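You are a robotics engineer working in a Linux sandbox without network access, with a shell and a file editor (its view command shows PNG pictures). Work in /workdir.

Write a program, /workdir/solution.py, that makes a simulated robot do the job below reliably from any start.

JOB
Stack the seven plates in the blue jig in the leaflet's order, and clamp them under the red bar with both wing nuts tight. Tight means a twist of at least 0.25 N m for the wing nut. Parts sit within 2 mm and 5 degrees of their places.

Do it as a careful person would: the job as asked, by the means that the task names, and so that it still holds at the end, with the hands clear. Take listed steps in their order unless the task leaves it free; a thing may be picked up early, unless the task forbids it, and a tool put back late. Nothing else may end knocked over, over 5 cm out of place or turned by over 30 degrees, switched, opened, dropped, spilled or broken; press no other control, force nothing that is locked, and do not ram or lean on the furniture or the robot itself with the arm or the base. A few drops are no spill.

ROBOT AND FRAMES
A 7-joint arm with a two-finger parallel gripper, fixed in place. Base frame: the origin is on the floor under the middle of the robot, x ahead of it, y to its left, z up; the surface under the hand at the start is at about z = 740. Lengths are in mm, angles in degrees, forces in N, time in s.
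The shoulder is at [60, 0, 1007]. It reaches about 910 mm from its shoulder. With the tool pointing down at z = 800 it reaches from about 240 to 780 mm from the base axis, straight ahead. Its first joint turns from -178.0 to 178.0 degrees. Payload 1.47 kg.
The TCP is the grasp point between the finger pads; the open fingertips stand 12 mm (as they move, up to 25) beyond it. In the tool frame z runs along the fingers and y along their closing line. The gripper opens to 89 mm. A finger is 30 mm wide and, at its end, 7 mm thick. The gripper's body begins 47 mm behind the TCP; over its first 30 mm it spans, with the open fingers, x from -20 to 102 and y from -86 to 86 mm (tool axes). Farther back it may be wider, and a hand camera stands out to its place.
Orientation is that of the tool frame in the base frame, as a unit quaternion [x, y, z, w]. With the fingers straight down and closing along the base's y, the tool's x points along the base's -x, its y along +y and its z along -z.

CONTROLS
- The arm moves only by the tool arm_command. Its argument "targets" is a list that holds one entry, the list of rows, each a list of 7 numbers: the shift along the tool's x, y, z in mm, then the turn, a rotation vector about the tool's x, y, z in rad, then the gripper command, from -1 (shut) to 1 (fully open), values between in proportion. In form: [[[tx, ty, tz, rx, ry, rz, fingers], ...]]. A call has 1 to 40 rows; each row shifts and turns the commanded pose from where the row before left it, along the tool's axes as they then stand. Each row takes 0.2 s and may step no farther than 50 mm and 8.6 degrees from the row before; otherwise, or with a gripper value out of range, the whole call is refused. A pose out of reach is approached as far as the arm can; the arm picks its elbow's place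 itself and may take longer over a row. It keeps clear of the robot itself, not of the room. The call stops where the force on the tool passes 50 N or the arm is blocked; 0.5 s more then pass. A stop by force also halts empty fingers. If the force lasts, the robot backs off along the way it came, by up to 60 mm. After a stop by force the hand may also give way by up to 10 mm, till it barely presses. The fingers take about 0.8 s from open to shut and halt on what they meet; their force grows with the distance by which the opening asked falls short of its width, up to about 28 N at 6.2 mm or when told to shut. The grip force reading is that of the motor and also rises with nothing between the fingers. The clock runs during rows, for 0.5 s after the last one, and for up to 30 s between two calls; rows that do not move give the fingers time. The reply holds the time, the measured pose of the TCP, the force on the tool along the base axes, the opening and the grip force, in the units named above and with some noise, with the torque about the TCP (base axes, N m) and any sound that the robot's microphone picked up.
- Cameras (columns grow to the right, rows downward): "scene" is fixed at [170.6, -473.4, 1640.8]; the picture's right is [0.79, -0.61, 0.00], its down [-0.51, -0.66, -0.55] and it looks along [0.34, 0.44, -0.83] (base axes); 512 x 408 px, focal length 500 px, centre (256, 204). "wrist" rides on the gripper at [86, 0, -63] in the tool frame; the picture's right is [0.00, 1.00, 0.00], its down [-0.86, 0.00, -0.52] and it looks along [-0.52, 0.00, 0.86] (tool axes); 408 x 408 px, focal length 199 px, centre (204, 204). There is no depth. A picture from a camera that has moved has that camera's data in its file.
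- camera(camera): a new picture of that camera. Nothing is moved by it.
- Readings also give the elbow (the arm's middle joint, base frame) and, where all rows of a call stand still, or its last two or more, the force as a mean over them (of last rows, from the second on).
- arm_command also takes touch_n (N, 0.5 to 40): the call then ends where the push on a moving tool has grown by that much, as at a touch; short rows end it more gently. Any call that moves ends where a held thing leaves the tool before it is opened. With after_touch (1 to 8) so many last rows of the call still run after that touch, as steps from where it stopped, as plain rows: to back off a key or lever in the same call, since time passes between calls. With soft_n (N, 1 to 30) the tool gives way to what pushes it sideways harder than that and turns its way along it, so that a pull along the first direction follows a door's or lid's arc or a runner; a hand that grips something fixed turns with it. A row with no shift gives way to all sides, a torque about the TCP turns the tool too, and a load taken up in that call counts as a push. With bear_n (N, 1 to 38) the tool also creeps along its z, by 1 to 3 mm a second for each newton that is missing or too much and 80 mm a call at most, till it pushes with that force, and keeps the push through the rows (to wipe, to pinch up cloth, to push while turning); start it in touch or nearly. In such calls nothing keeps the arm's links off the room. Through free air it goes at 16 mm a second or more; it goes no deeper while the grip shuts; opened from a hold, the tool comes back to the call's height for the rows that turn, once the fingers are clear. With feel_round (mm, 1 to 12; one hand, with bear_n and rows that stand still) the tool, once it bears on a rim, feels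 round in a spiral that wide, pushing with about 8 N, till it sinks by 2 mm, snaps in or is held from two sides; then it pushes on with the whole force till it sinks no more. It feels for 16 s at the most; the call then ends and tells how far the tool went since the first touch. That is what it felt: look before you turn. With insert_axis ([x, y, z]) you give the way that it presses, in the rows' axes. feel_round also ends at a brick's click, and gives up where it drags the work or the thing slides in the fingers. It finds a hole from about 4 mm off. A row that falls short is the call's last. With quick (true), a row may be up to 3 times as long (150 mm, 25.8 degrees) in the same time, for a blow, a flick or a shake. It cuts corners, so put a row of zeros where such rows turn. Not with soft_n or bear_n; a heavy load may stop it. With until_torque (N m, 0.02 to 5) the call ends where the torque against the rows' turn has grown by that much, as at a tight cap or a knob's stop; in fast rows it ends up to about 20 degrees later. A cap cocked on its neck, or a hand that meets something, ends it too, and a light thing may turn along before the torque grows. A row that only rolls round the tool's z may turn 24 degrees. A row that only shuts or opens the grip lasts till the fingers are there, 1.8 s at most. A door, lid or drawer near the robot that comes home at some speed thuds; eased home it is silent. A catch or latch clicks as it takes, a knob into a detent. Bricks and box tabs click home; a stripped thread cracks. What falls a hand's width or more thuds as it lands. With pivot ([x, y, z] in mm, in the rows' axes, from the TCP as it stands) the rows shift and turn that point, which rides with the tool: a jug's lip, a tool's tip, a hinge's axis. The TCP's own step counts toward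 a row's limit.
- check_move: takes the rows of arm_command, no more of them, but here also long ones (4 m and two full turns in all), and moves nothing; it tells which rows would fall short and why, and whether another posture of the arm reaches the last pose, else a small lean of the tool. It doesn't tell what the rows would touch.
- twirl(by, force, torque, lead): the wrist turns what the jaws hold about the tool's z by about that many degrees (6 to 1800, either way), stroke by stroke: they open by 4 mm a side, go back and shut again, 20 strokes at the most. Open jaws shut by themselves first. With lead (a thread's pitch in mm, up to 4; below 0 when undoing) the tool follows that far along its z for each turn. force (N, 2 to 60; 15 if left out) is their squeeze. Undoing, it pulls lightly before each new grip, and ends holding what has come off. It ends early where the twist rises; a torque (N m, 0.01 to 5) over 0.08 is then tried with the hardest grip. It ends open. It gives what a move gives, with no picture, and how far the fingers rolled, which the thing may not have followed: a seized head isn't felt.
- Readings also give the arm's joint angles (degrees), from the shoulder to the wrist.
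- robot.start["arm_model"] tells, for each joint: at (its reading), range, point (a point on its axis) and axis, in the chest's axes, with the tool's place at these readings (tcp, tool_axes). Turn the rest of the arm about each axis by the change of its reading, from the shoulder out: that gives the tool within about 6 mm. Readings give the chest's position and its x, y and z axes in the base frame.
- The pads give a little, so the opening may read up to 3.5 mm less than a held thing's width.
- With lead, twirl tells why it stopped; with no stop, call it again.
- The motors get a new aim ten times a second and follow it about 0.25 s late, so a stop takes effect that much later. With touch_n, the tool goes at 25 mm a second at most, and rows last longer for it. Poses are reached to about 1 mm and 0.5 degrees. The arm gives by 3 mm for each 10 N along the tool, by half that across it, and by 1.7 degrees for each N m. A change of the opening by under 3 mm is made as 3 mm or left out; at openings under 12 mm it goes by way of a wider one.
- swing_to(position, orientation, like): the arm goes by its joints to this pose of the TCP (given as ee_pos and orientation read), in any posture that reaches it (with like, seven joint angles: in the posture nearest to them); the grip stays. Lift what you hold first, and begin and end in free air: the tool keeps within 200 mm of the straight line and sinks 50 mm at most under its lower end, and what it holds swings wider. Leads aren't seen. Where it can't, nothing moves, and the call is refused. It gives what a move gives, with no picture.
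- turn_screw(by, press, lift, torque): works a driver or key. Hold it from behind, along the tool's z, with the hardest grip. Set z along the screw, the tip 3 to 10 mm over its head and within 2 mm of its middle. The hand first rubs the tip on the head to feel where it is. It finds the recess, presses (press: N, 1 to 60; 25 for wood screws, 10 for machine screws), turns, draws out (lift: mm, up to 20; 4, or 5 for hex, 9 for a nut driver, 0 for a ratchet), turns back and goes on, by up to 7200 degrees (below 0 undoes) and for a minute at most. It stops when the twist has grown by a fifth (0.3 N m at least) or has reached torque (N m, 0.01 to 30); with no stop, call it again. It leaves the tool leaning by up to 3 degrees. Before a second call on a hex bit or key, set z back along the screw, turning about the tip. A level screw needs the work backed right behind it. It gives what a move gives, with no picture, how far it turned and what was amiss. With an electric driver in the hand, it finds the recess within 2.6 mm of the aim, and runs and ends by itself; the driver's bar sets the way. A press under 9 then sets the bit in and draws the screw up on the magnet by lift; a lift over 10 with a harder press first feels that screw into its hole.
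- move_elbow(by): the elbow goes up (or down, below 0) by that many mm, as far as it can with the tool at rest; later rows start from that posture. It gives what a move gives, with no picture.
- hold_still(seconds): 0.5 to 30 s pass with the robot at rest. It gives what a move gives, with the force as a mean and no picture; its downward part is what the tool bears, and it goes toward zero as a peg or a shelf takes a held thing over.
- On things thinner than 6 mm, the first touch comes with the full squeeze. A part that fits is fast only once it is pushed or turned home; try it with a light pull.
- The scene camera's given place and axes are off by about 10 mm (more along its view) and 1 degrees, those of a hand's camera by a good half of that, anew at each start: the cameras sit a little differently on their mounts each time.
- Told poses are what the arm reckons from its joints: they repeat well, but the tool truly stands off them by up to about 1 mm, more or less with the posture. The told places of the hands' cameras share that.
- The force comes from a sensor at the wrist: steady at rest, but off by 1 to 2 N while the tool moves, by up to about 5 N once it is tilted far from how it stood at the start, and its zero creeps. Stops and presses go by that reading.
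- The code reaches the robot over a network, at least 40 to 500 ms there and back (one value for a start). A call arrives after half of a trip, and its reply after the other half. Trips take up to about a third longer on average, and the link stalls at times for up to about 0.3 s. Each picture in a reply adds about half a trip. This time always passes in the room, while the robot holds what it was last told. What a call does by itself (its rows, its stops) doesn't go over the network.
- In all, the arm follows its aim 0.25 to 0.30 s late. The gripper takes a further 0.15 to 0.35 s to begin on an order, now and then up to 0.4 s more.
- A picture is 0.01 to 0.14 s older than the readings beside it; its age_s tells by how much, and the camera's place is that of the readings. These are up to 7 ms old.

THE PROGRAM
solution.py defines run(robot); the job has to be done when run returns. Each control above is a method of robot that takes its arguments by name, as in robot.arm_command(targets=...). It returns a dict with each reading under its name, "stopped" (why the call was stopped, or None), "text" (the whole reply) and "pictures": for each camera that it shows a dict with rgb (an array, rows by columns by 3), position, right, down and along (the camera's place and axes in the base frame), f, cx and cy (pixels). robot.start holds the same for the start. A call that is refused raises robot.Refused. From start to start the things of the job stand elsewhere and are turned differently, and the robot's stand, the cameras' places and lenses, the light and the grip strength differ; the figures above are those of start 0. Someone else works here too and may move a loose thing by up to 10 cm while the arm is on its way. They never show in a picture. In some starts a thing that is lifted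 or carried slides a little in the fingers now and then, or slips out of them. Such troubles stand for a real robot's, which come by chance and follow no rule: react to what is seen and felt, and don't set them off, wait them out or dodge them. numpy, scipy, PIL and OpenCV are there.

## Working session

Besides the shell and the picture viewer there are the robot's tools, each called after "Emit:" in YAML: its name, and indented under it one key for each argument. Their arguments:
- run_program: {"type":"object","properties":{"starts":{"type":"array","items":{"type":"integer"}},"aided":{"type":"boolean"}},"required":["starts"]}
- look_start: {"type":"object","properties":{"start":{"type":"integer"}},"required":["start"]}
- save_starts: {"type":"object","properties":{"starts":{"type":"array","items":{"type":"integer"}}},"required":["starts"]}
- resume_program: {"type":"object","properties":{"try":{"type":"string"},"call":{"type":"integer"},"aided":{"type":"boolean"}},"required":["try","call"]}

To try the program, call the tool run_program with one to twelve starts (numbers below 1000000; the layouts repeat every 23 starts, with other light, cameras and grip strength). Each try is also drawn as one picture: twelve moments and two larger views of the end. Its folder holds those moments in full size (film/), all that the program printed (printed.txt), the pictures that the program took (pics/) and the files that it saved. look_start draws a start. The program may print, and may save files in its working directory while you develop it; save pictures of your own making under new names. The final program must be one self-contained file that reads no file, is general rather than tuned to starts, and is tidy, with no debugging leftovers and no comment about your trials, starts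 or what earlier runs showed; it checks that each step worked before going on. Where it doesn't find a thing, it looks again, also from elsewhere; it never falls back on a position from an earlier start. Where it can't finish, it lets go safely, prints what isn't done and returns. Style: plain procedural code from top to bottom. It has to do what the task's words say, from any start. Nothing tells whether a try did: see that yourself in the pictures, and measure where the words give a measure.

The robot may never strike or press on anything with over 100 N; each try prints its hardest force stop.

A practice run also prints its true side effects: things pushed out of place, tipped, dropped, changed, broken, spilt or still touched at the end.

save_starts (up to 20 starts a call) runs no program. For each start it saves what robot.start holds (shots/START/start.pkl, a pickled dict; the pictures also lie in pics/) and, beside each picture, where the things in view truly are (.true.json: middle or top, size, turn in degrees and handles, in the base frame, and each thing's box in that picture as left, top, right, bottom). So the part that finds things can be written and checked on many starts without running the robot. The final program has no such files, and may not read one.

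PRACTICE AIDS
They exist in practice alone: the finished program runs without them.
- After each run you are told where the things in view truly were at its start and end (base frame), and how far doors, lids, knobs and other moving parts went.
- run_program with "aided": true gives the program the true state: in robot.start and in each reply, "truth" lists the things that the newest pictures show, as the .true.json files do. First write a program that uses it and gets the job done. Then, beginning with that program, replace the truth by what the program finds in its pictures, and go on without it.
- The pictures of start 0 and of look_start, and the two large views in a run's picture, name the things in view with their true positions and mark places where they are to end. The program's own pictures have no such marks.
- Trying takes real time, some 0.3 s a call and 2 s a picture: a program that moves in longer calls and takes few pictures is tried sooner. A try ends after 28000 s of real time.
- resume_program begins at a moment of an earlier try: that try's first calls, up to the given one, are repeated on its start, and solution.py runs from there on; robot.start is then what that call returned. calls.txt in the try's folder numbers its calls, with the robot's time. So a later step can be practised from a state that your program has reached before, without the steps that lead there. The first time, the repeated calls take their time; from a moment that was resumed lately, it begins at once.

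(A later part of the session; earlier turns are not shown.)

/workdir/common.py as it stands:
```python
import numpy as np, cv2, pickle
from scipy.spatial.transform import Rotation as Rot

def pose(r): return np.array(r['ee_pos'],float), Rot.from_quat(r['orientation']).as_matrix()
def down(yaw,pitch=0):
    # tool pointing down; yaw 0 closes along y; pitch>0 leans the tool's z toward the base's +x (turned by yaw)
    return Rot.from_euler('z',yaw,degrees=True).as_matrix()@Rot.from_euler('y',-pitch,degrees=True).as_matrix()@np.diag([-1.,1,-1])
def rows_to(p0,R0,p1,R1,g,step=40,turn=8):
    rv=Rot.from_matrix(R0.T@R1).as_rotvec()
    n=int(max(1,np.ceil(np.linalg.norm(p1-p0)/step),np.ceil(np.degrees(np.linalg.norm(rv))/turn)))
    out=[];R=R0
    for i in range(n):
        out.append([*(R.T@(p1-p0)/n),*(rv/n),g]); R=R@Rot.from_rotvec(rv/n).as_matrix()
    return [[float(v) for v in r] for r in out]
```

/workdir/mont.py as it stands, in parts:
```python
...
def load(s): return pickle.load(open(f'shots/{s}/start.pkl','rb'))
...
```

Emit:
run_program:
  starts: [0]

```text
start 0: the program ran to its end; ended at 99 s after 89 calls; force stops 1, the hardest at 50 N; side effects: none; picture: runs/005_start0/film.png
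truly, at the start (base frame, mm): thick black plate middle [490.0, 120.0, 758.0], turned 4.0 degrees; copper plate middle [507.0, -202.0, 756.0], turned 13.0 degrees; bright plate middle [481.0, 239.0, 756.0], turned 4.0 degrees; blued plate middle [533.0, -319.0, 757.0], turned 13.0 degrees; bright plate middle [494.0, 60.0, 756.0], turned 4.0 degrees; copper plate middle [486.0, 179.0, 756.0], turned 4.0 degrees; thick black plate middle [520.0, -261.0, 758.0], turned 13.0 degrees; clamp bar middle [546.0, -378.0, 759.0], turned 13.0 degrees; wing nut middle [459.0, -39.0, 750.0], turned 155.0 degrees; wing nut middle [461.0, -108.0, 750.0], turned 28.0 degrees; plate rest middle [488.0, 150.0, 747.0], turned -86.0 degrees
truly, at the end (base frame, mm): thick black plate middle [490.0, 120.0, 758.0], turned 4.0 degrees; copper plate middle [507.0, -202.0, 756.0], turned 13.0 degrees; bright plate middle [481.0, 239.0, 756.0], turned 4.0 degrees; blued plate middle [533.0, -319.0, 757.0], turned 13.0 degrees; bright plate middle [494.0, 60.0, 756.0], turned 4.0 degrees; copper plate middle [486.0, 179.0, 756.0], turned 4.0 degrees; thick black plate middle [520.0, -261.0, 758.0], turned 13.0 degrees; clamp bar middle [546.0, -378.0, 759.0], turned 13.0 degrees; wing nut middle [461.0, -108.0, 750.0], turned 28.0 degrees; plate rest middle [526.0, -290.0, 747.0], turned -77.0 degrees; plate rest middle [488.0, 150.0, 747.0], turned -86.0 degrees; leaflet middle [780.0, -2.0, 873.0], turned -87.0 degrees
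p 81.1 [399.7, -250.6, 829.9] [1.0, -0.002, 0.0, 0.0] [-0.1, 0.1, -0.1] 31.9 0.1 [-17.1, 4.0, -19.2, 137.6, 2.2, 38.7, -37.8] None []
go 82.5 [400.1, -250.1, 772.4] [1.0, 0.004, -0.002, -0.002] [0.3, -0.1, 0.0] 31.9 0.0 [-18.2, 13.0, -17.4, 138.7, 7.9, 29.4, -42.6] None []
go 84.0 [400.1, -250.1, 765.3] [1.0, 0.002, -0.001, 0.0] [-0.4, 0.2, 1.1] 31.9 0.1 [-18.5, 14.1, -17.0, 138.8, 8.7, 28.0, -42.9] stopped in row 1: the force on the tool changed by as much as was asked; the commanded pose now lies on the row's line, as far along as the tool got []
still 85.2 [400.1, -250.1, 765.3] [1.0, 0.002, -0.001, 0.0] [0.0, 0.1, 0.2] 31.9 0.1 [-18.5, 14.1, -17.0, 138.8, 8.8, 28.0, -43.0] None []
go 86.3 [399.4, -249.2, 829.6] [1.0, 0.001, 0.0, 0.0] [-0.3, 0.0, -0.1] 31.9 0.1 [-16.8, 3.9, -19.4, 137.8, 2.1, 38.6, -38.0] None []
grip 87.6 [399.9, -249.4, 829.9] [1.0, 0.002, 0.0, 0.0] [-0.2, 0.0, 0.0] 20.0 0.2 [-16.9, 3.9, -19.4, 137.7, 2.1, 38.6, -38.0] None []
go 89.0 [400.6, -250.6, 772.4] [1.0, -0.003, 0.0, -0.001] [-0.1, 0.1, 0.2] 20.0 0.1 [-18.0, 13.0, -17.6, 138.7, 8.2, 29.2, -42.2] None []
go 90.4 [399.5, -250.0, 765.5] [1.0, -0.003, 0.0, -0.001] [-0.3, 0.6, 1.0] 20.0 0.0 [-18.3, 14.0, -17.3, 139.0, 8.9, 28.0, -42.7] stopped in row 1: the force on the tool changed by as much as was asked; the commanded pose now lies on the row's line, as far along as the tool got []
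still 91.6 [399.6, -250.1, 765.5] [1.0, -0.003, 0.0, -0.001] [-0.2, 0.5, 0.5] 20.0 0.0 [-18.3, 14.0, -17.3, 139.0, 8.9, 28.0, -42.7] None []
go 92.9 [399.8, -249.2, 830.7] [1.0, 0.002, 0.003, 0.001] [-0.1, 0.0, 0.3] 20.0 0.1 [-16.7, 3.7, -19.6, 137.9, 2.2, 38.3, -38.1] None []
grip 94.2 [399.9, -249.4, 830.3] [1.0, 0.002, 0.002, 0.001] [-0.2, -0.1, 0.1] 0.0 22.2 [-16.7, 3.8, -19.6, 137.9, 2.2, 38.3, -38.2] None []
go 95.6 [400.0, -250.4, 771.8] [1.0, -0.003, 0.0, -0.001] [-0.3, -0.1, 0.1] 0.0 22.7 [-17.8, 13.1, -17.8, 138.8, 8.4, 29.0, -42.3] None []
go 96.9 [399.3, -249.8, 764.7] [1.0, -0.003, 0.0, -0.001] [-0.4, 0.3, 0.6] 0.0 22.5 [-18.1, 14.1, -17.4, 139.0, 9.2, 27.8, -42.9] stopped in row 1: the force on the tool passed its limit at 50 N (the readings are from after the stop); the commanded pose is now the measured one []
still 98.0 [399.5, -249.9, 764.8] [1.0, -0.003, 0.001, -0.001] [-0.1, 0.1, 0.4] 0.0 22.6 [-18.1, 14.1, -17.4, 139.0, 9.2, 27.8, -42.9] None []
go 99.2 [400.1, -250.4, 829.9] [1.0, -0.003, 0.002, 0.0] [-0.1, 0.2, 0.1] 0.0 22.1 [-16.5, 4.0, -19.9, 137.6, 2.4, 38.4, -37.9] None []
```

```bash
cd /workdir && cut -c1-170 runs/005_start0/printed.txt | head -72 | grep -v chest; python3 - <<'E'
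import pickle,cv2,numpy as np
S=pickle.load(open('runs/005_start0/shots.pkl','rb'))
ims=[s[2]['rgb'][:,:,::-1].copy() for s in S]
for i,im in enumerate(ims): cv2.putText(im,str(i),(5,400),0,0.7,(0,0,255),2)
print(len(ims))
def grid(L,n): 
    L=L+[L[0]*0]*(-len(L)%n)
    return np.vstack([np.hstack(L[i:i+n]) for i in range(0,len(L),n)])
cv2.imwrite('v/a.png',grid(ims[:16],4))
cv2.imwrite('v/b.png',grid(ims[16:],4))
E
```

```text
swing 3.6 [479.7, 0.2, 1050.2] [1.0, 0.0, 0.001, 0.001] [-0.1, 0.1, -0.1] 88.9 0.1 [1.3, -11.6, -1.1, 115.6, -0.4, 75.9, 0.4] None []
time_s: 3.6
ee_pos: [479.7, 0.2, 1050.2]
orientation: [1.0, 0.0, 0.001, 0.001]
contact_force: [-0.1, 0.1, -0.1]
ft_torque: [-0.02, -0.01, 0.0]
opening: 88.9
grip_force: 0.1
joint angles: [1.3, -11.6, -1.1, 115.6, -0.4, 75.9, 0.4]
elbow: [52.1, -1.2, 1305.0]
zero 5.0 [479.8, 0.1, 1050.1] [1.0, 0.0, 0.001, 0.001] [-0.1, 0.0, -0.1] 88.9 0.1 [1.3, -11.6, -1.1, 115.6, -0.4, 75.9, 0.3] None []
zero 6.1 [479.8, 0.1, 1050.1] [1.0, 0.0, 0.001, 0.001] [-0.1, 0.1, 0.0] 88.9 0.1 [1.3, -11.6, -1.1, 115.6, -0.4, 75.9, 0.3] None []
zero 7.3 [479.8, 0.1, 1050.1] [1.0, 0.0, 0.001, 0.001] [0.0, 0.1, 0.1] 88.9 0.1 [1.3, -11.6, -1.1, 115.6, -0.4, 75.9, 0.3] None []
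x0.3 8.4 [479.8, 0.1, 1050.1] [1.0, 0.0, 0.001, 0.001] [0.0, 0.1, -0.1] 88.9 0.1 [1.3, -11.6, -1.1, 115.6, -0.4, 75.9, 0.3] None []
x0.3 9.3 [480.8, -0.2, 1050.1] [1.0, 0.0, 0.001, 0.001] [0.5, 0.0, 0.1] 88.9 0.1 [1.3, -11.5, -1.2, 115.5, -0.4, 75.9, 0.3] None []
x0.3 10.2 [480.9, -0.5, 1050.1] [1.0, 0.0, 0.001, 0.001] [0.0, 0.0, -0.2] 88.9 0.0 [1.3, -11.5, -1.2, 115.5, -0.4, 75.9, 0.2] None []
go 11.8 [559.1, 14.0, 919.3] [1.0, 0.001, -0.001, 0.001] [-0.1, 0.1, -0.1] 88.9 0.1 [2.0, 8.4, -0.4, 114.8, -0.1, 56.9, 1.6] None []
go 13.1 [580.7, 13.1, 871.9] [0.996, -0.003, 0.087, -0.001] [0.5, -0.6, 0.2] 88.9 0.0 [2.0, 10.3, -0.5, 124.0, -0.2, 35.7, 1.9] None []
go 15.3 [615.1, 12.5, 898.7] [0.923, 0.386, 0.001, 0.0] [-0.3, 0.2, -0.2] 88.9 0.0 [-3.1, 19.9, 4.9, 102.9, -1.9, 57.3, -42.8] None []
go 17.5 [614.5, 13.5, 899.5] [0.707, 0.707, 0.0, 0.0] [0.1, 0.1, -0.2] 88.9 0.2 [-8.4, 20.1, 11.0, 102.8, -4.5, 57.6, -85.5] None []
go 18.8 [615.2, 12.9, 860.2] [0.708, 0.706, -0.001, -0.001] [0.0, 0.1, 0.0] 88.9 0.1 [-8.2, 23.1, 10.7, 105.2, -5.3, 52.3, -84.9] None []
go 20.4 [615.5, -9.1, 870.2] [0.696, 0.697, 0.122, -0.122] [-0.1, 0.2, -0.3] 88.9 0.0 [-22.1, 24.9, 16.3, 102.8, 15.5, 56.7, -106.0] None []
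go 22.6 [614.3, 69.1, 870.3] [0.702, 0.701, -0.089, 0.092] [-0.3, 0.2, 0.0] 88.9 0.1 [4.9, 24.9, 8.5, 100.6, -20.9, 59.5, -65.8] None []
go 24.9 [614.7, 13.1, 900.6] [0.382, 0.924, 0.0, 0.0] [0.1, 0.0, -0.1] 88.9 0.0 [-14.1, 20.5, 17.5, 102.6, -7.2, 58.0, -128.9] None []
go 28.7 [614.9, 13.0, 900.2] [0.966, 0.258, -0.002, 0.0] [0.0, 0.2, -0.1] 88.9 0.0 [-1.4, 19.9, 3.0, 102.4, -1.2, 57.9, -27.8] None []
go 31.5 [615.2, 13.6, 900.3] [0.923, -0.384, -0.002, -0.001] [0.0, 0.0, 0.0] 88.9 0.0 [7.5, 20.0, -7.0, 102.4, 3.1, 57.8, 44.6] None []
go 33.6 [614.9, 12.3, 900.4] [0.707, -0.707, 0.003, 0.001] [0.0, 0.0, 0.2] 88.9 0.1 [13.1, 20.1, -13.3, 102.9, 5.0, 57.5, 87.9] None []
go 35.2 [614.3, 12.7, 858.6] [0.708, -0.706, -0.002, 0.001] [-0.2, 0.2, -0.1] 88.9 0.1 [12.6, 23.4, -12.7, 105.3, 6.4, 52.2, 86.8] None []
go 36.9 [615.7, 40.4, 871.2] [0.697, -0.696, 0.122, 0.121] [-0.2, 0.2, -0.1] 88.9 0.0 [26.6, 26.0, -18.1, 101.1, -13.8, 58.2, 107.7] None []
go 39.3 [615.1, 13.6, 899.7] [-0.381, 0.925, -0.003, 0.001] [-0.2, 0.0, -0.1] 88.9 0.1 [20.2, 20.9, -21.1, 102.8, 8.3, 57.6, 131.1] None []
go 41.6 [459.5, -108.1, 849.9] [0.71, -0.705, 0.001, -0.001] [-0.2, 0.3, 0.4] 88.9 0.0 [9.7, -0.2, -24.8, 138.4, -0.1, 41.7, 74.6] None []
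go 43.4 [460.6, -108.2, 789.5] [0.856, -0.516, -0.004, 0.002] [-0.1, 0.0, 0.4] 88.9 0.0 [7.4, 9.4, -22.0, 139.7, 6.5, 32.3, 42.3] None []
go 46.8 [459.6, -107.9, 789.8] [0.971, 0.241, 0.003, 0.002] [0.0, 0.1, 0.0] 88.9 0.2 [-2.8, 8.3, -12.0, 140.9, 3.3, 30.7, -45.5] None []
go 47.9 [460.0, -108.2, 774.7] [0.971, 0.24, 0.001, -0.002] [-0.1, 0.1, 0.1] 88.9 0.0 [-3.2, 11.0, -11.5, 140.5, 4.9, 28.9, -46.6] None []
go 49.3 [459.7, -108.1, 849.9] [0.97, 0.244, 0.0, -0.001] [0.0, 0.2, 0.1] 88.9 0.1 [-2.7, -0.1, -12.5, 138.3, 0.1, 41.9, -43.4] None []
go 51.9 [546.5, -377.9, 850.4] [0.993, 0.115, -0.003, -0.001] [0.3, 0.2, 0.0] 88.9 0.1 [-23.7, 36.4, -18.3, 87.3, 12.5, 58.6, -58.4] None []
go 53.4 [545.5, -378.1, 800.3] [0.994, 0.11, 0.0, 0.002] [-0.2, 0.2, 0.0] 88.9 0.1 [-22.9, 40.4, -18.8, 90.0, 15.1, 52.0, -59.5] None []
go 56.3 [546.1, -378.0, 850.0] [0.765, 0.644, 0.0, 0.001] [-0.1, 0.0, -0.1] 88.9 0.1 [-33.2, 34.8, -5.9, 88.4, 4.0, 56.9, -120.5] None []
go 59.5 [399.8, -249.6, 828.7] [1.0, -0.001, 0.003, 0.0] [0.1, 0.2, -0.1] 88.9 0.1 [-18.1, 3.9, -18.2, 137.9, 2.3, 38.2, -38.0] None []
grip 60.7 [400.3, -250.1, 828.8] [1.0, -0.001, 0.002, -0.001] [0.1, 0.0, 0.0] 88.9 0.0 [-18.1, 4.1, -18.2, 137.6, 2.4, 38.4, -38.1] None []
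go 62.1 [399.7, -250.2, 772.7] [1.0, -0.001, 0.001, -0.002] [0.0, 0.1, -0.1] 88.9 0.1 [-19.2, 12.7, -16.6, 138.9, 7.9, 29.1, -42.2] None []
go 64.0 [399.9, -250.0, 752.7] [1.0, -0.001, -0.001, 0.002] [-0.4, 0.2, 1.2] 88.9 0.0 [-19.6, 16.1, -15.6, 138.9, 9.4, 25.8, -43.0] stopped in row 1: the force on the too
still 65.2 [399.9, -249.9, 752.8] [1.0, -0.001, -0.001, 0.002] [0.1, -0.1, 0.6] 88.9 0.0 [-19.5, 16.1, -15.6, 139.0, 9.3, 25.8, -43.0] None []
go 66.3 [399.9, -249.8, 830.0] [1.0, 0.003, -0.001, 0.0] [-0.1, 0.3, 0.0] 88.9 0.1 [-17.6, 4.0, -18.7, 137.6, 2.0, 38.8, -38.1] None []
grip 67.7 [400.0, -249.9, 829.9] [1.0, 0.003, -0.002, -0.001] [-0.1, 0.2, -0.2] 66.9 0.1 [-17.6, 4.1, -18.7, 137.4, 2.0, 38.9, -38.2] None []
go 69.1 [400.3, -250.3, 771.8] [1.0, -0.002, 0.001, 0.001] [-0.3, 0.1, -0.1] 66.9 0.1 [-18.6, 13.0, -17.0, 138.9, 7.8, 28.8, -41.9] None []
go 70.6 [400.4, -250.1, 760.0] [1.0, -0.001, 0.001, 0.001] [-0.2, 0.0, 0.9] 66.9 0.4 [-19.1, 14.9, -16.3, 139.0, 9.1, 26.8, -42.9] stopped in row 1: the force on the tool
still 71.8 [400.4, -250.0, 760.0] [1.0, -0.001, 0.002, 0.001] [0.0, -0.1, 0.4] 66.9 0.0 [-19.1, 14.9, -16.2, 139.1, 9.2, 26.7, -42.9] None []
go 72.9 [399.3, -250.2, 829.1] [1.0, 0.003, 0.0, 0.0] [-0.5, 0.2, 0.0] 66.9 0.1 [-17.4, 4.0, -19.0, 137.7, 2.1, 38.6, -38.3] None []
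grip 74.4 [399.6, -250.3, 829.3] [1.0, 0.003, -0.001, -0.001] [-0.2, 0.1, -0.1] 48.8 0.2 [-17.4, 4.1, -18.9, 137.6, 2.1, 38.7, -38.3] None []
go 75.8 [400.1, -250.0, 772.6] [1.0, -0.002, 0.0, 0.0] [-0.4, 0.3, 0.3] 48.8 0.1 [-18.3, 12.8, -17.3, 138.9, 7.8, 29.0, -41.8] None []
go 77.3 [400.1, -249.5, 763.4] [1.0, -0.001, 0.0, 0.001] [-0.2, 0.3, 1.1] 48.8 0.1 [-18.6, 14.3, -16.7, 139.1, 8.8, 27.4, -42.6] stopped in row 1: the force on the tool c
still 78.4 [400.1, -249.5, 763.4] [1.0, -0.001, 0.001, 0.001] [0.0, 0.2, 0.5] 48.8 0.0 [-18.7, 14.3, -16.7, 139.1, 8.8, 27.4, -42.6] None []
go 79.6 [399.6, -250.6, 830.2] [1.0, -0.002, 0.001, 0.0] [-0.1, 0.0, 0.0] 48.8 0.1 [-17.1, 3.9, -19.3, 137.6, 2.1, 38.6, -37.8] None []
grip 81.1 [399.7, -250.6, 829.9] [1.0, -0.002, 0.0, 0.0] [-0.1, 0.1, -0.1] 31.9 0.1 [-17.1, 4.0, -19.2, 137.6, 2.2, 38.7, -37.8] None []
go 82.5 [400.1, -250.1, 772.4] [1.0, 0.004, -0.002, -0.002] [0.3, -0.1, 0.0] 31.9 0.0 [-18.2, 13.0, -17.4, 138.7, 7.9, 29.4, -42.6] None []
go 84.0 [400.1, -250.1, 765.3] [1.0, 0.002, -0.001, 0.0] [-0.4, 0.2, 1.1] 31.9 0.1 [-18.5, 14.1, -17.0, 138.8, 8.7, 28.0, -42.9] stopped in row 1: the force on the tool c
still 85.2 [400.1, -250.1, 765.3] [1.0, 0.002, -0.001, 0.0] [0.0, 0.1, 0.2] 31.9 0.1 [-18.5, 14.1, -17.0, 138.8, 8.8, 28.0, -43.0] None []
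go 86.3 [399.4, -249.2, 829.6] [1.0, 0.001, 0.0, 0.0] [-0.3, 0.0, -0.1] 31.9 0.1 [-16.8, 3.9, -19.4, 137.8, 2.1, 38.6, -38.0] None []
grip 87.6 [399.9, -249.4, 829.9] [1.0, 0.002, 0.0, 0.0] [-0.2, 0.0, 0.0] 20.0 0.2 [-16.9, 3.9, -19.4, 137.7, 2.1, 38.6, -38.0] None []
go 89.0 [400.6, -250.6, 772.4] [1.0, -0.003, 0.0, -0.001] [-0.1, 0.1, 0.2] 20.0 0.1 [-18.0, 13.0, -17.6, 138.7, 8.2, 29.2, -42.2] None []
go 90.4 [399.5, -250.0, 765.5] [1.0, -0.003, 0.0, -0.001] [-0.3, 0.6, 1.0] 20.0 0.0 [-18.3, 14.0, -17.3, 139.0, 8.9, 28.0, -42.7] stopped in row 1: the force on the tool 
still 91.6 [399.6, -250.1, 765.5] [1.0, -0.003, 0.0, -0.001] [-0.2, 0.5, 0.5] 20.0 0.0 [-18.3, 14.0, -17.3, 139.0, 8.9, 28.0, -42.7] None []
go 92.9 [399.8, -249.2, 830.7] [1.0, 0.002, 0.003, 0.001] [-0.1, 0.0, 0.3] 20.0 0.1 [-16.7, 3.7, -19.6, 137.9, 2.2, 38.3, -38.1] None []
grip 94.2 [399.9, -249.4, 830.3] [1.0, 0.002, 0.002, 0.001] [-0.2, -0.1, 0.1] 0.0 22.2 [-16.7, 3.8, -19.6, 137.9, 2.2, 38.3, -38.2] None []
go 95.6 [400.0, -250.4, 771.8] [1.0, -0.003, 0.0, -0.001] [-0.3, -0.1, 0.1] 0.0 22.7 [-17.8, 13.1, -17.8, 138.8, 8.4, 29.0, -42.3] None []
go 96.9 [399.3, -249.8, 764.7] [1.0, -0.003, 0.0, -0.001] [-0.4, 0.3, 0.6] 0.0 22.5 [-18.1, 14.1, -17.4, 139.0, 9.2, 27.8, -42.9] stopped in row 1: the force on the tool 
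still 98.0 [399.5, -249.9, 764.8] [1.0, -0.003, 0.001, -0.001] [-0.1, 0.1, 0.4] 0.0 22.6 [-18.1, 14.1, -17.4, 139.0, 9.2, 27.8, -42.9] None []
go 99.2 [400.1, -250.4, 829.9] [1.0, -0.003, 0.002, 0.0] [-0.1, 0.2, 0.1] 0.0 22.1 [-16.5, 4.0, -19.9, 137.6, 2.4, 38.4, -37.9] None []
29
```

View /workdir/v/a.png

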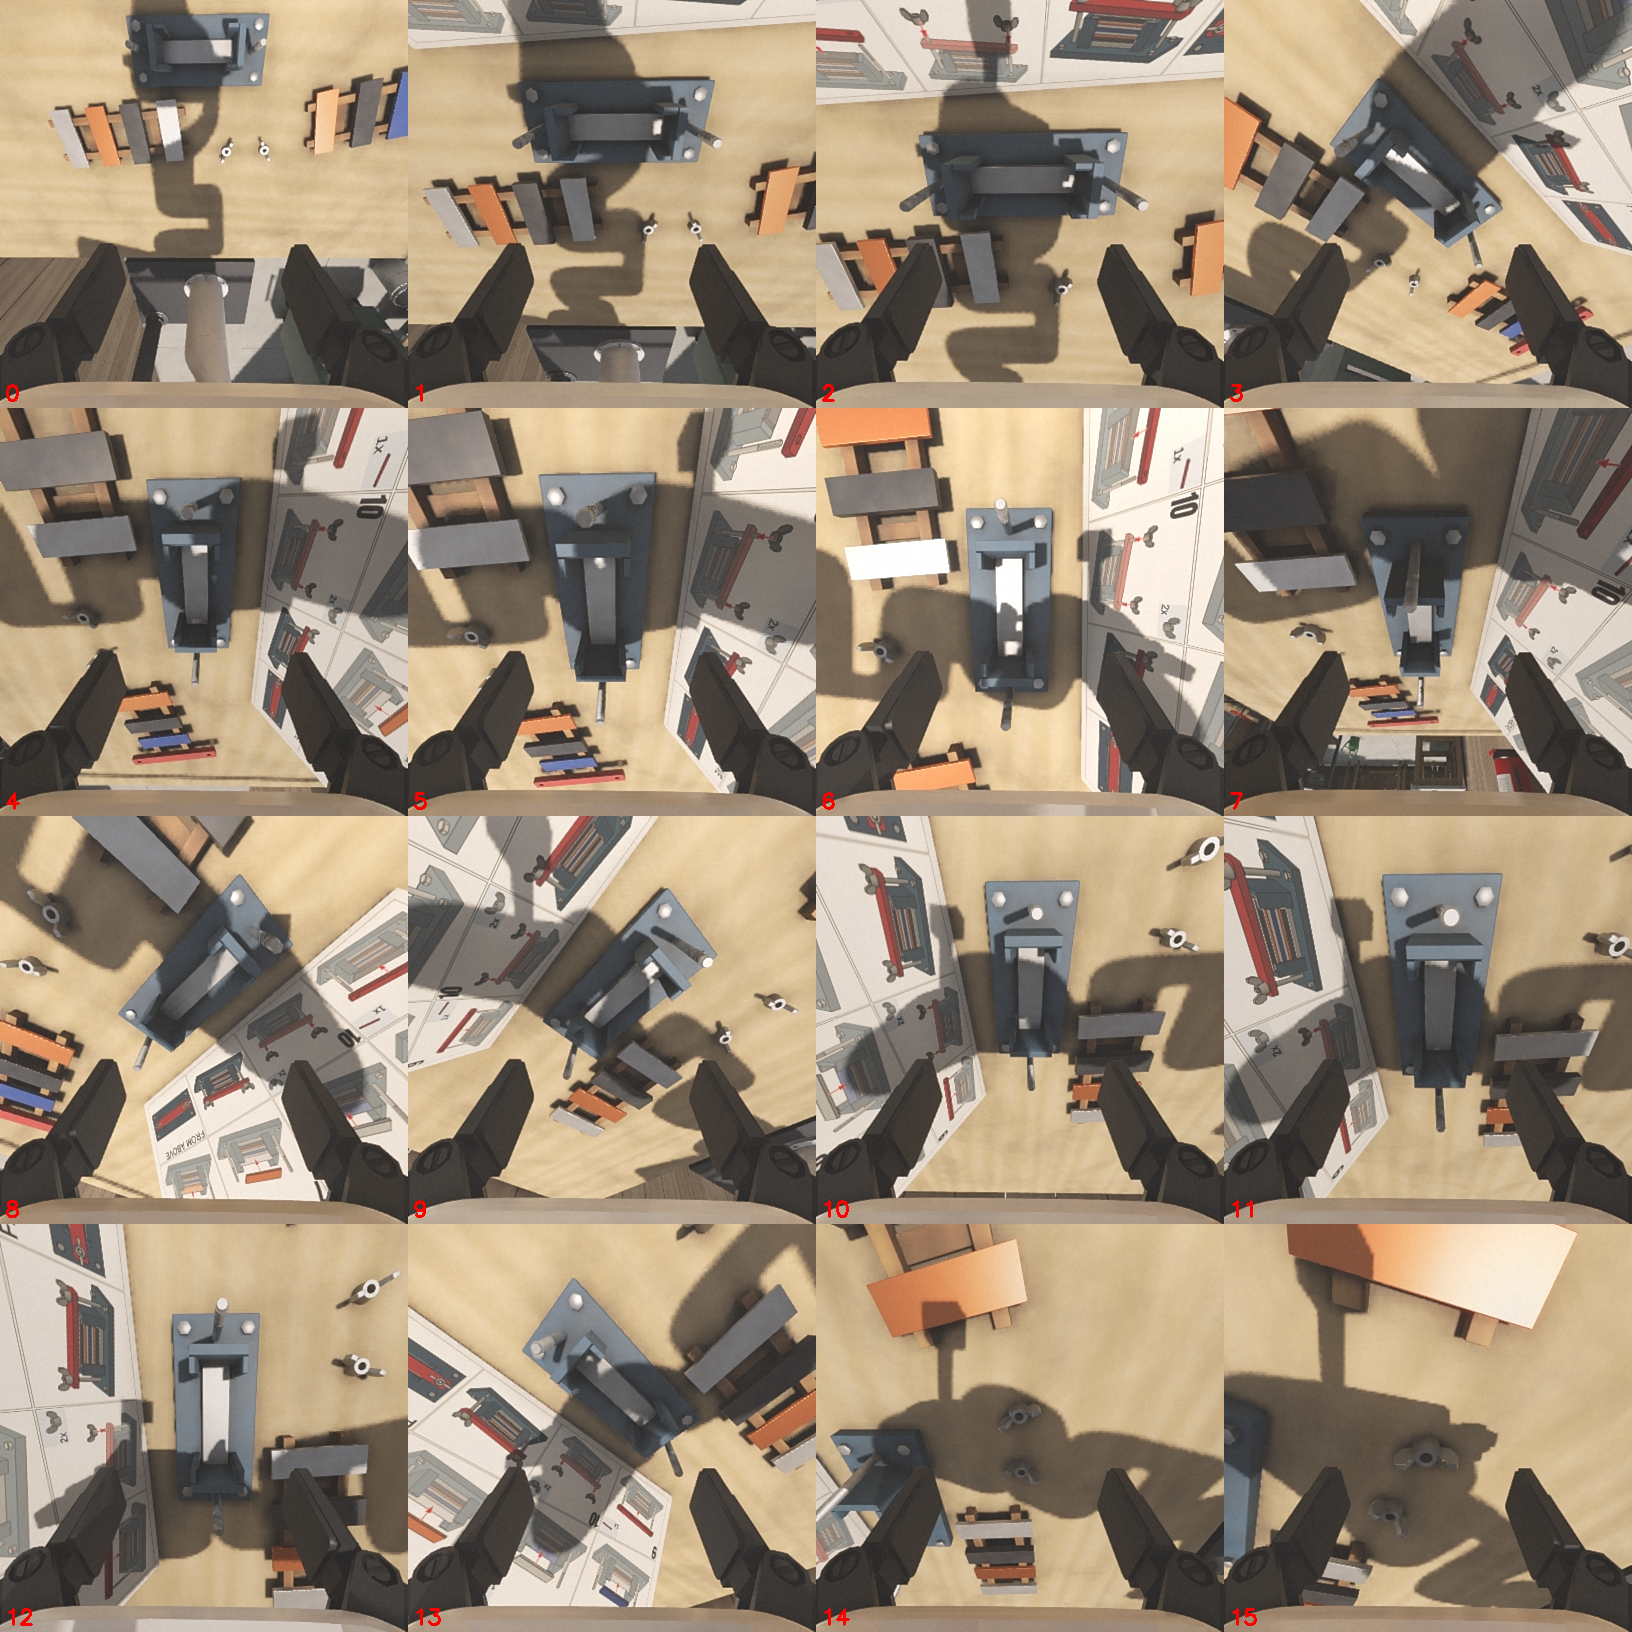

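View /workdir/v/b.png

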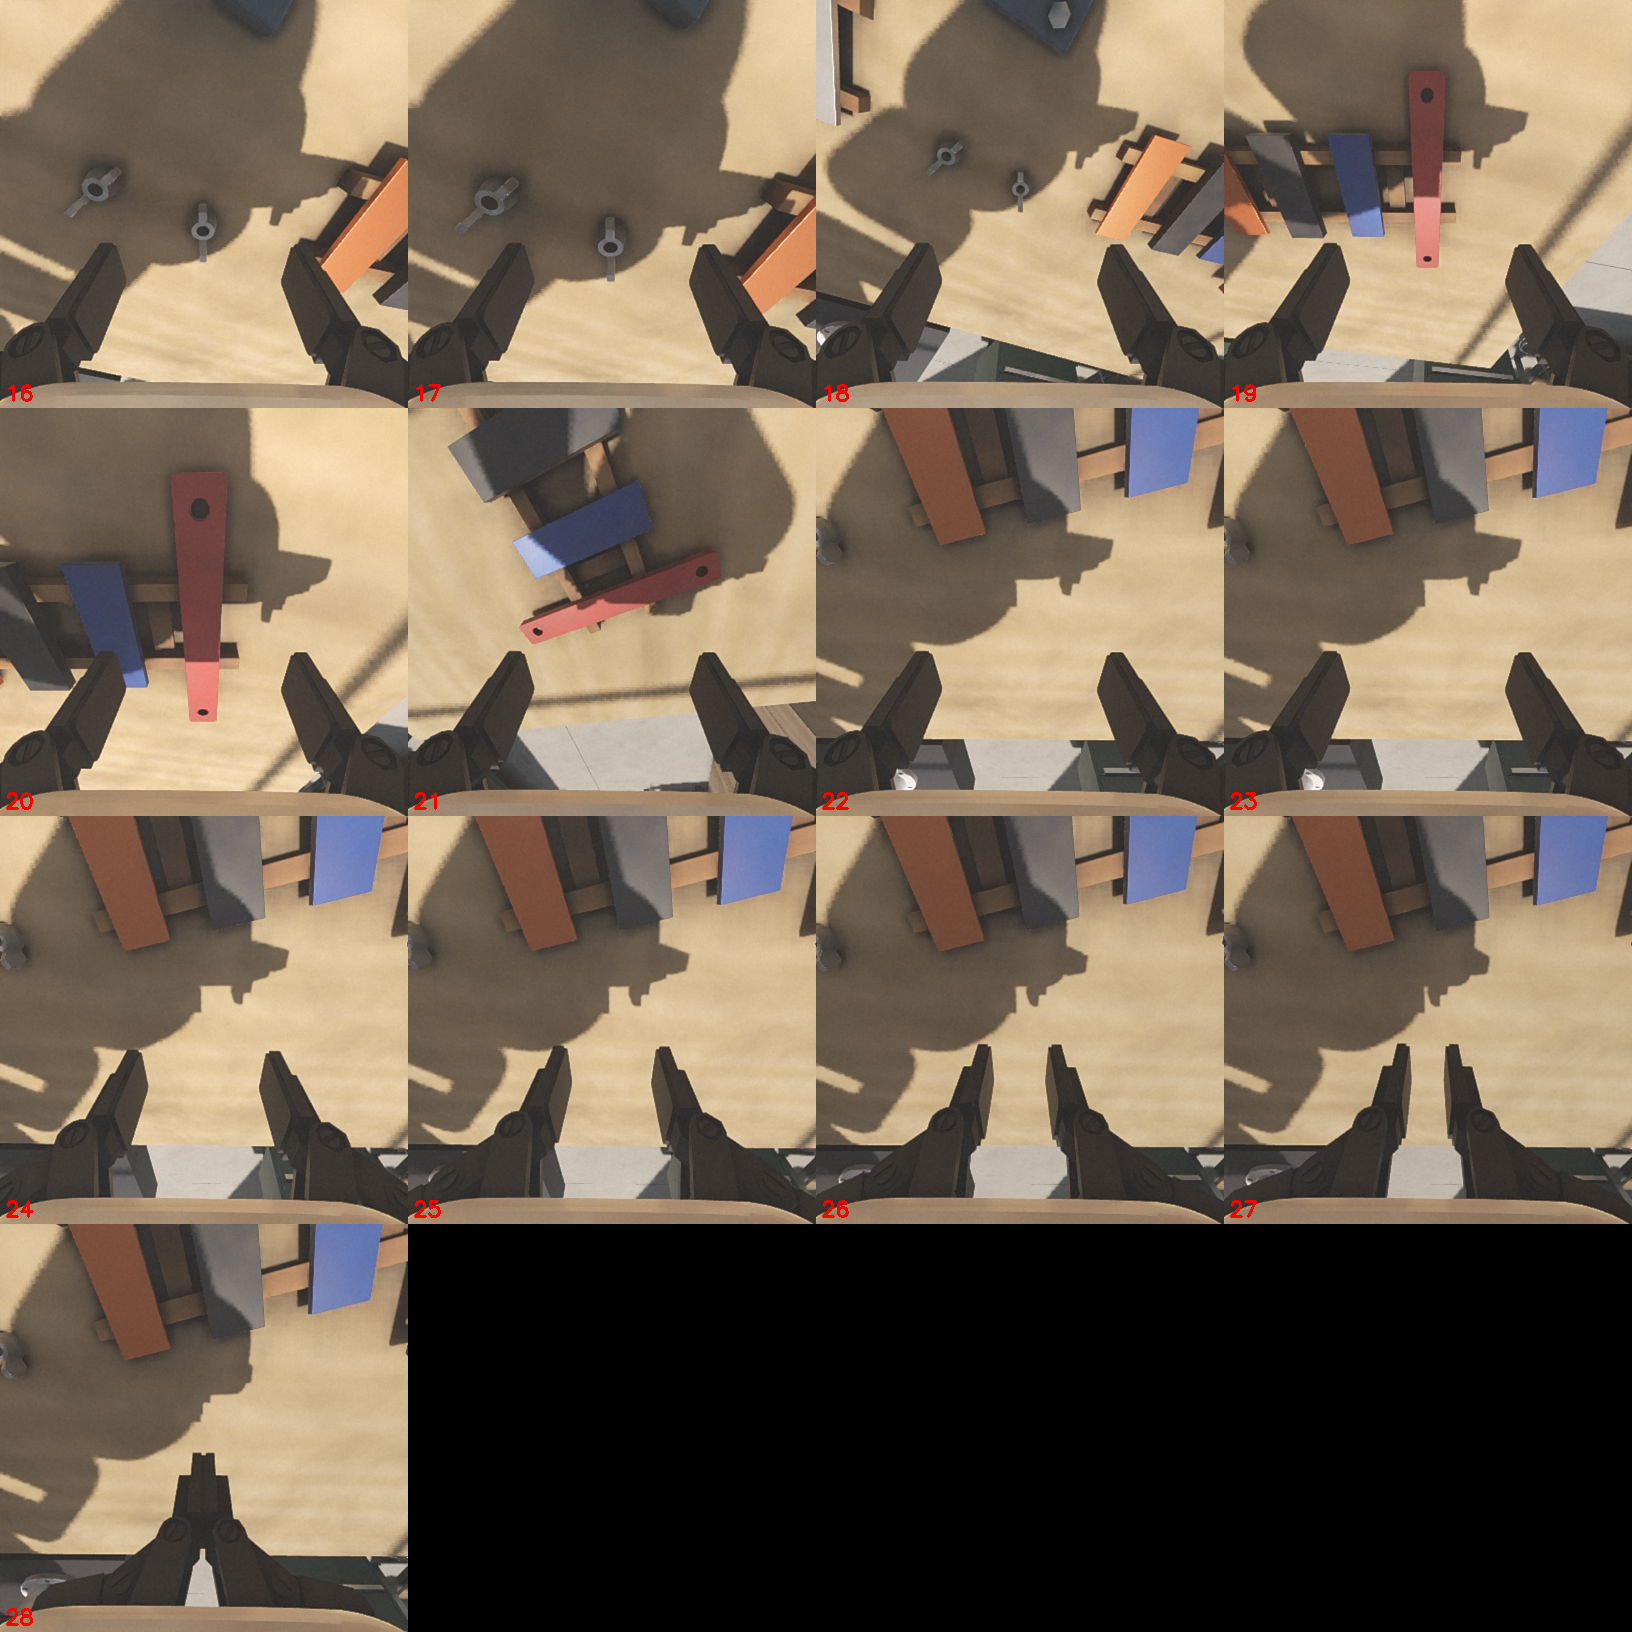

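```bash
cd /workdir && cat > zoom.py <<'E'
import pickle,cv2,numpy as np
def crop(rgb,x0,y0,w,h,k=6,gain=1.0,gam=0.7):
    c=rgb[y0:y0+h,x0:x0+w,::-1].astype(np.float32)/255
    c=np.clip(c*gain,0,1)**gam
    c=cv2.resize((c*255).astype(np.uint8),None,fx=k,fy=k,interpolation=cv2.INTER_CUBIC)
    for x in range((x0//20+1)*20,x0+w,20):
        X=int((x-x0+.5)*k); cv2.line(c,(X,0),(X,8),(0,0,255),1); cv2.putText(c,str(x),(X-12,20),0,0.4,(0,0,255),1)
    for y in range((y0//20+1)*20,y0+h,20):
        Y=int((y-y0+.5)*k); cv2.line(c,(0,Y),(8,Y),(0,0,255),1); cv2.putText(c,str(y),(10,Y+4),0,0.4,(0,0,255),1)
    return c
def grid(L,n):
    h=max(i.shape[0] for i in L); w=max(i.shape[1] for i in L)
    L=[np.pad(i,((0,h-i.shape[0]),(0,w-i.shape[1]),(0,0))) for i in L]
    L=L+[L[0]*0]*(-len(L)%n)
    return np.vstack([np.hstack(L[i:i+n]) for i in range(0,len(L),n)])
E
python3 - <<'E'
from zoom import *
S=pickle.load(open('runs/005_start0/shots.pkl','rb'))
A=[list(s['pictures'].values())[0] for s in pickle.load(open('runs/004_start0/shots.pkl','rb'))]
cv2.imwrite('v/a.png',grid([crop(S[2][2]['rgb'],75,120,270,110,5,1.4),crop(A[8]['rgb'],60,120,290,130,5,1.4),crop(A[9]['rgb'],55,155,295,130,5,1.4)],1))
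E
```

```text
(no output)
```

View /workdir/v/a.png

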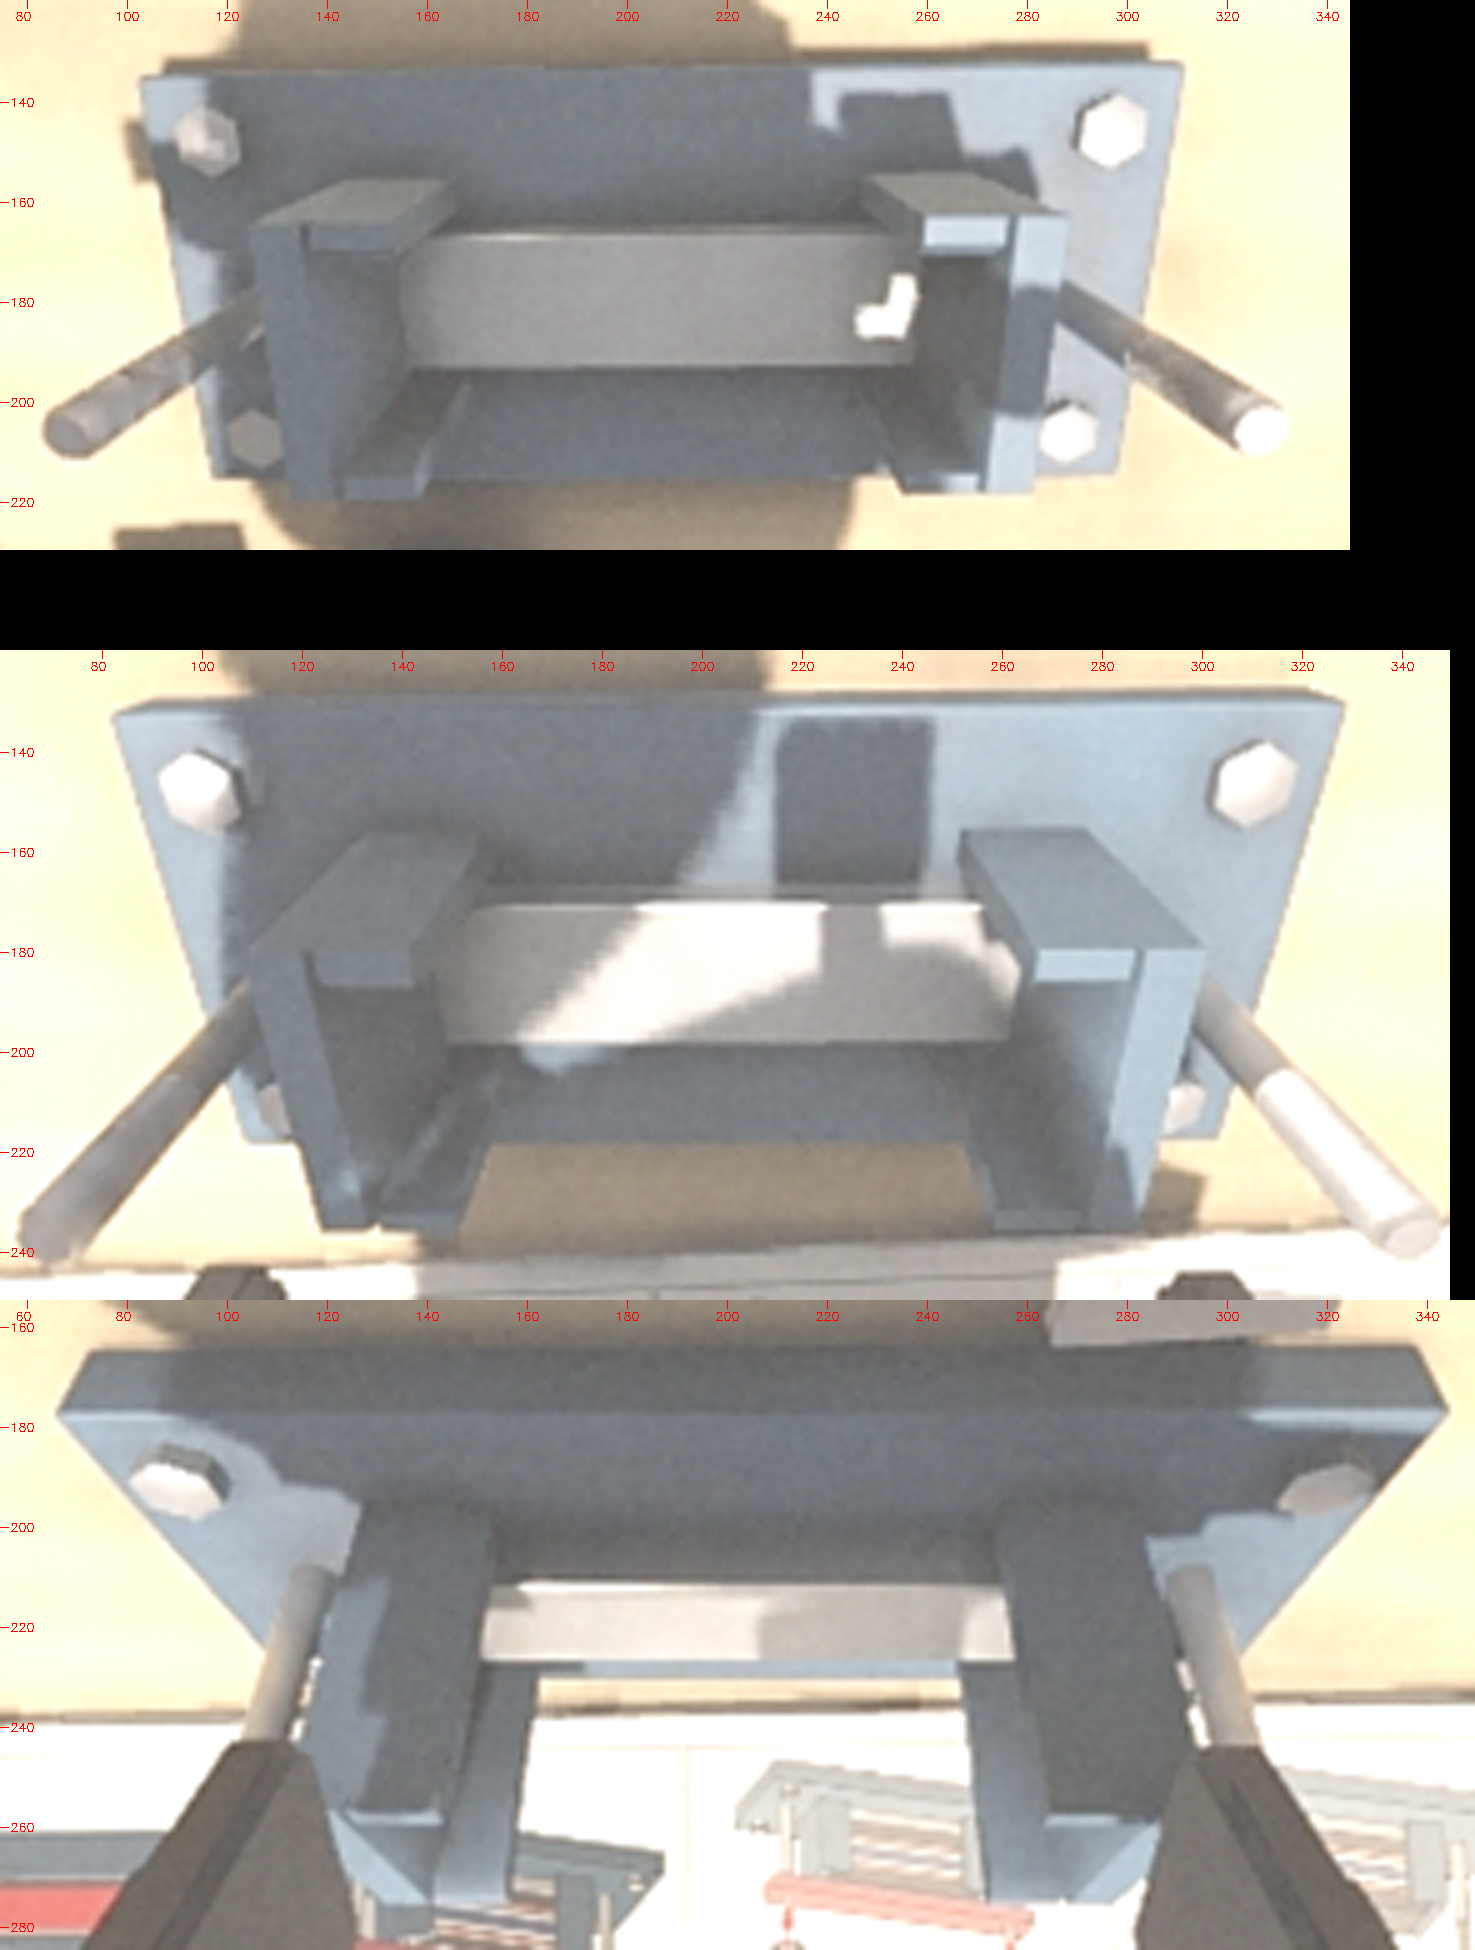

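```bash
cd /workdir && cat > ba0.py <<'E'
from zoom import *
from common import *
from scipy.optimize import least_squares
S=[s[2] for s in pickle.load(open('runs/005_start0/shots.pkl','rb'))]
A=[list(s['pictures'].values())[0] for s in pickle.load(open('runs/004_start0/shots.pkl','rb'))]
def px(X,Y,x0,y0,oy): return (X/5-.5+x0,(Y-oy)/5-.5+y0)
obs=[]
def add(p,o,L):
    for n,su,sv,X,Y in L: obs.append((p,n,su,sv,px(X,Y,*o)))
add(S[2],(75,120,0),[('b',1,-1,139,76),('b',-1,-1,1183,62),('b',-1,1,1115,473),('b',1,1,212,479),('w',1,-1,248,223),('w',-1,-1,1068,213),('w',-1,1,1033,493),('w',1,1,292,499),('s',1,0,70,433),('s',-1,0,1262,430),('h',1,-1,205,142),('h',-1,-1,1113,129),('h',-1,1,1069,432),('h',1,1,255,437),('p',-1,-1,862,174),('p',1,-1,455,179),('q',-1,-1,923,217),('q',-1,1,903,493),('q',1,1,424,498),('i',-1,-1,1012,215)])
add(A[8],(60,120,650),[('b',-1,1,110,716),('b',1,1,1346,702),('b',1,-1,1218,1137),('b',-1,-1,244,1141),('w',-1,1,246,951),('w',1,1,1205,948),('w',1,-1,1135,1229),('w',-1,-1,322,1232),('s',-1,0,48,1242),('s',1,0,1412,1238),('h',-1,1,196,792),('h',1,1,1256,784),('p',1,1,962,829),('q',1,1,1035,950),('q',-1,-1,458,1232),('q',1,-1,995,1229),('i',1,1,1143,949)])
add(A[9],(55,155,1300),[('b',-1,1,55,1412),('b',1,1,1450,1411),('f',-1,1,90,1350),('f',1,1,1415,1346),('h',-1,1,175,1495),('h',1,1,1324,1490),('q',-1,1,441,1810),('q',1,1,1044,1810),('q',-1,-1,505,1903),('q',1,-1,988,1902)])
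init=dict(b=[100,45,12],w=[60,25,60],s=[75,0,90],h=[87,32,16],p=[37,25,12],q=[37,25,60],f=[100,45,0],i=[53,25,60])
K=list(init)
def proj(p,cal,P):
    R=np.c_[p['right'],p['down'],p['along']]
    C=p['position']+R@cal[:3]; R=R@Rot.from_rotvec(cal[3:6]).as_matrix()
    q=(P-C)@R
    return q[...,:2]/q[...,2:]*p['f']+[p['cx']-.5,p['cy']-.5]
def res(x):
    D=dict(zip(K,x[9:].reshape(-1,3))); out=[]
    Rj=Rot.from_euler('z',x[8]).as_matrix()
    for p,n,su,sv,uv in obs:
        out+=list(proj(p,x[:6],Rj@(D[n]*[su,sv,1])+[x[6],x[7],740])-uv)
    return np.r_[out,x[:3]/10,x[3:6]/.02,D['f'][2]*3,D['s'][1]]
r=least_squares(res,np.r_[np.zeros(6),615,13,np.pi/2,np.ravel([init[k] for k in K])])
print(r.x[:3],np.degrees(r.x[3:6]),r.x[6:8],np.degrees(r.x[8]),np.std(r.fun))
for k,v in zip(K,r.x[9:].reshape(-1,3)): print(k,v.round(1))
E
python3 ba0.py
```

```text
[  1.43787806   5.88781425 -12.23299345] [ 0.28906113 -0.77048077  0.17340434] [603.74145074  11.49599331] 90.05399876754873 0.5208558868054181
b [103.3  43.8  13.9]
w [63.1 23.6 67.2]
s [80.   0.  97.1]
h [89.1 31.8 19.9]
p [41.4 23.4 15.2]
q [41.1 23.3 67.7]
f [104.3  42.8  -0. ]
i [54.4 23.5 67.4]
```

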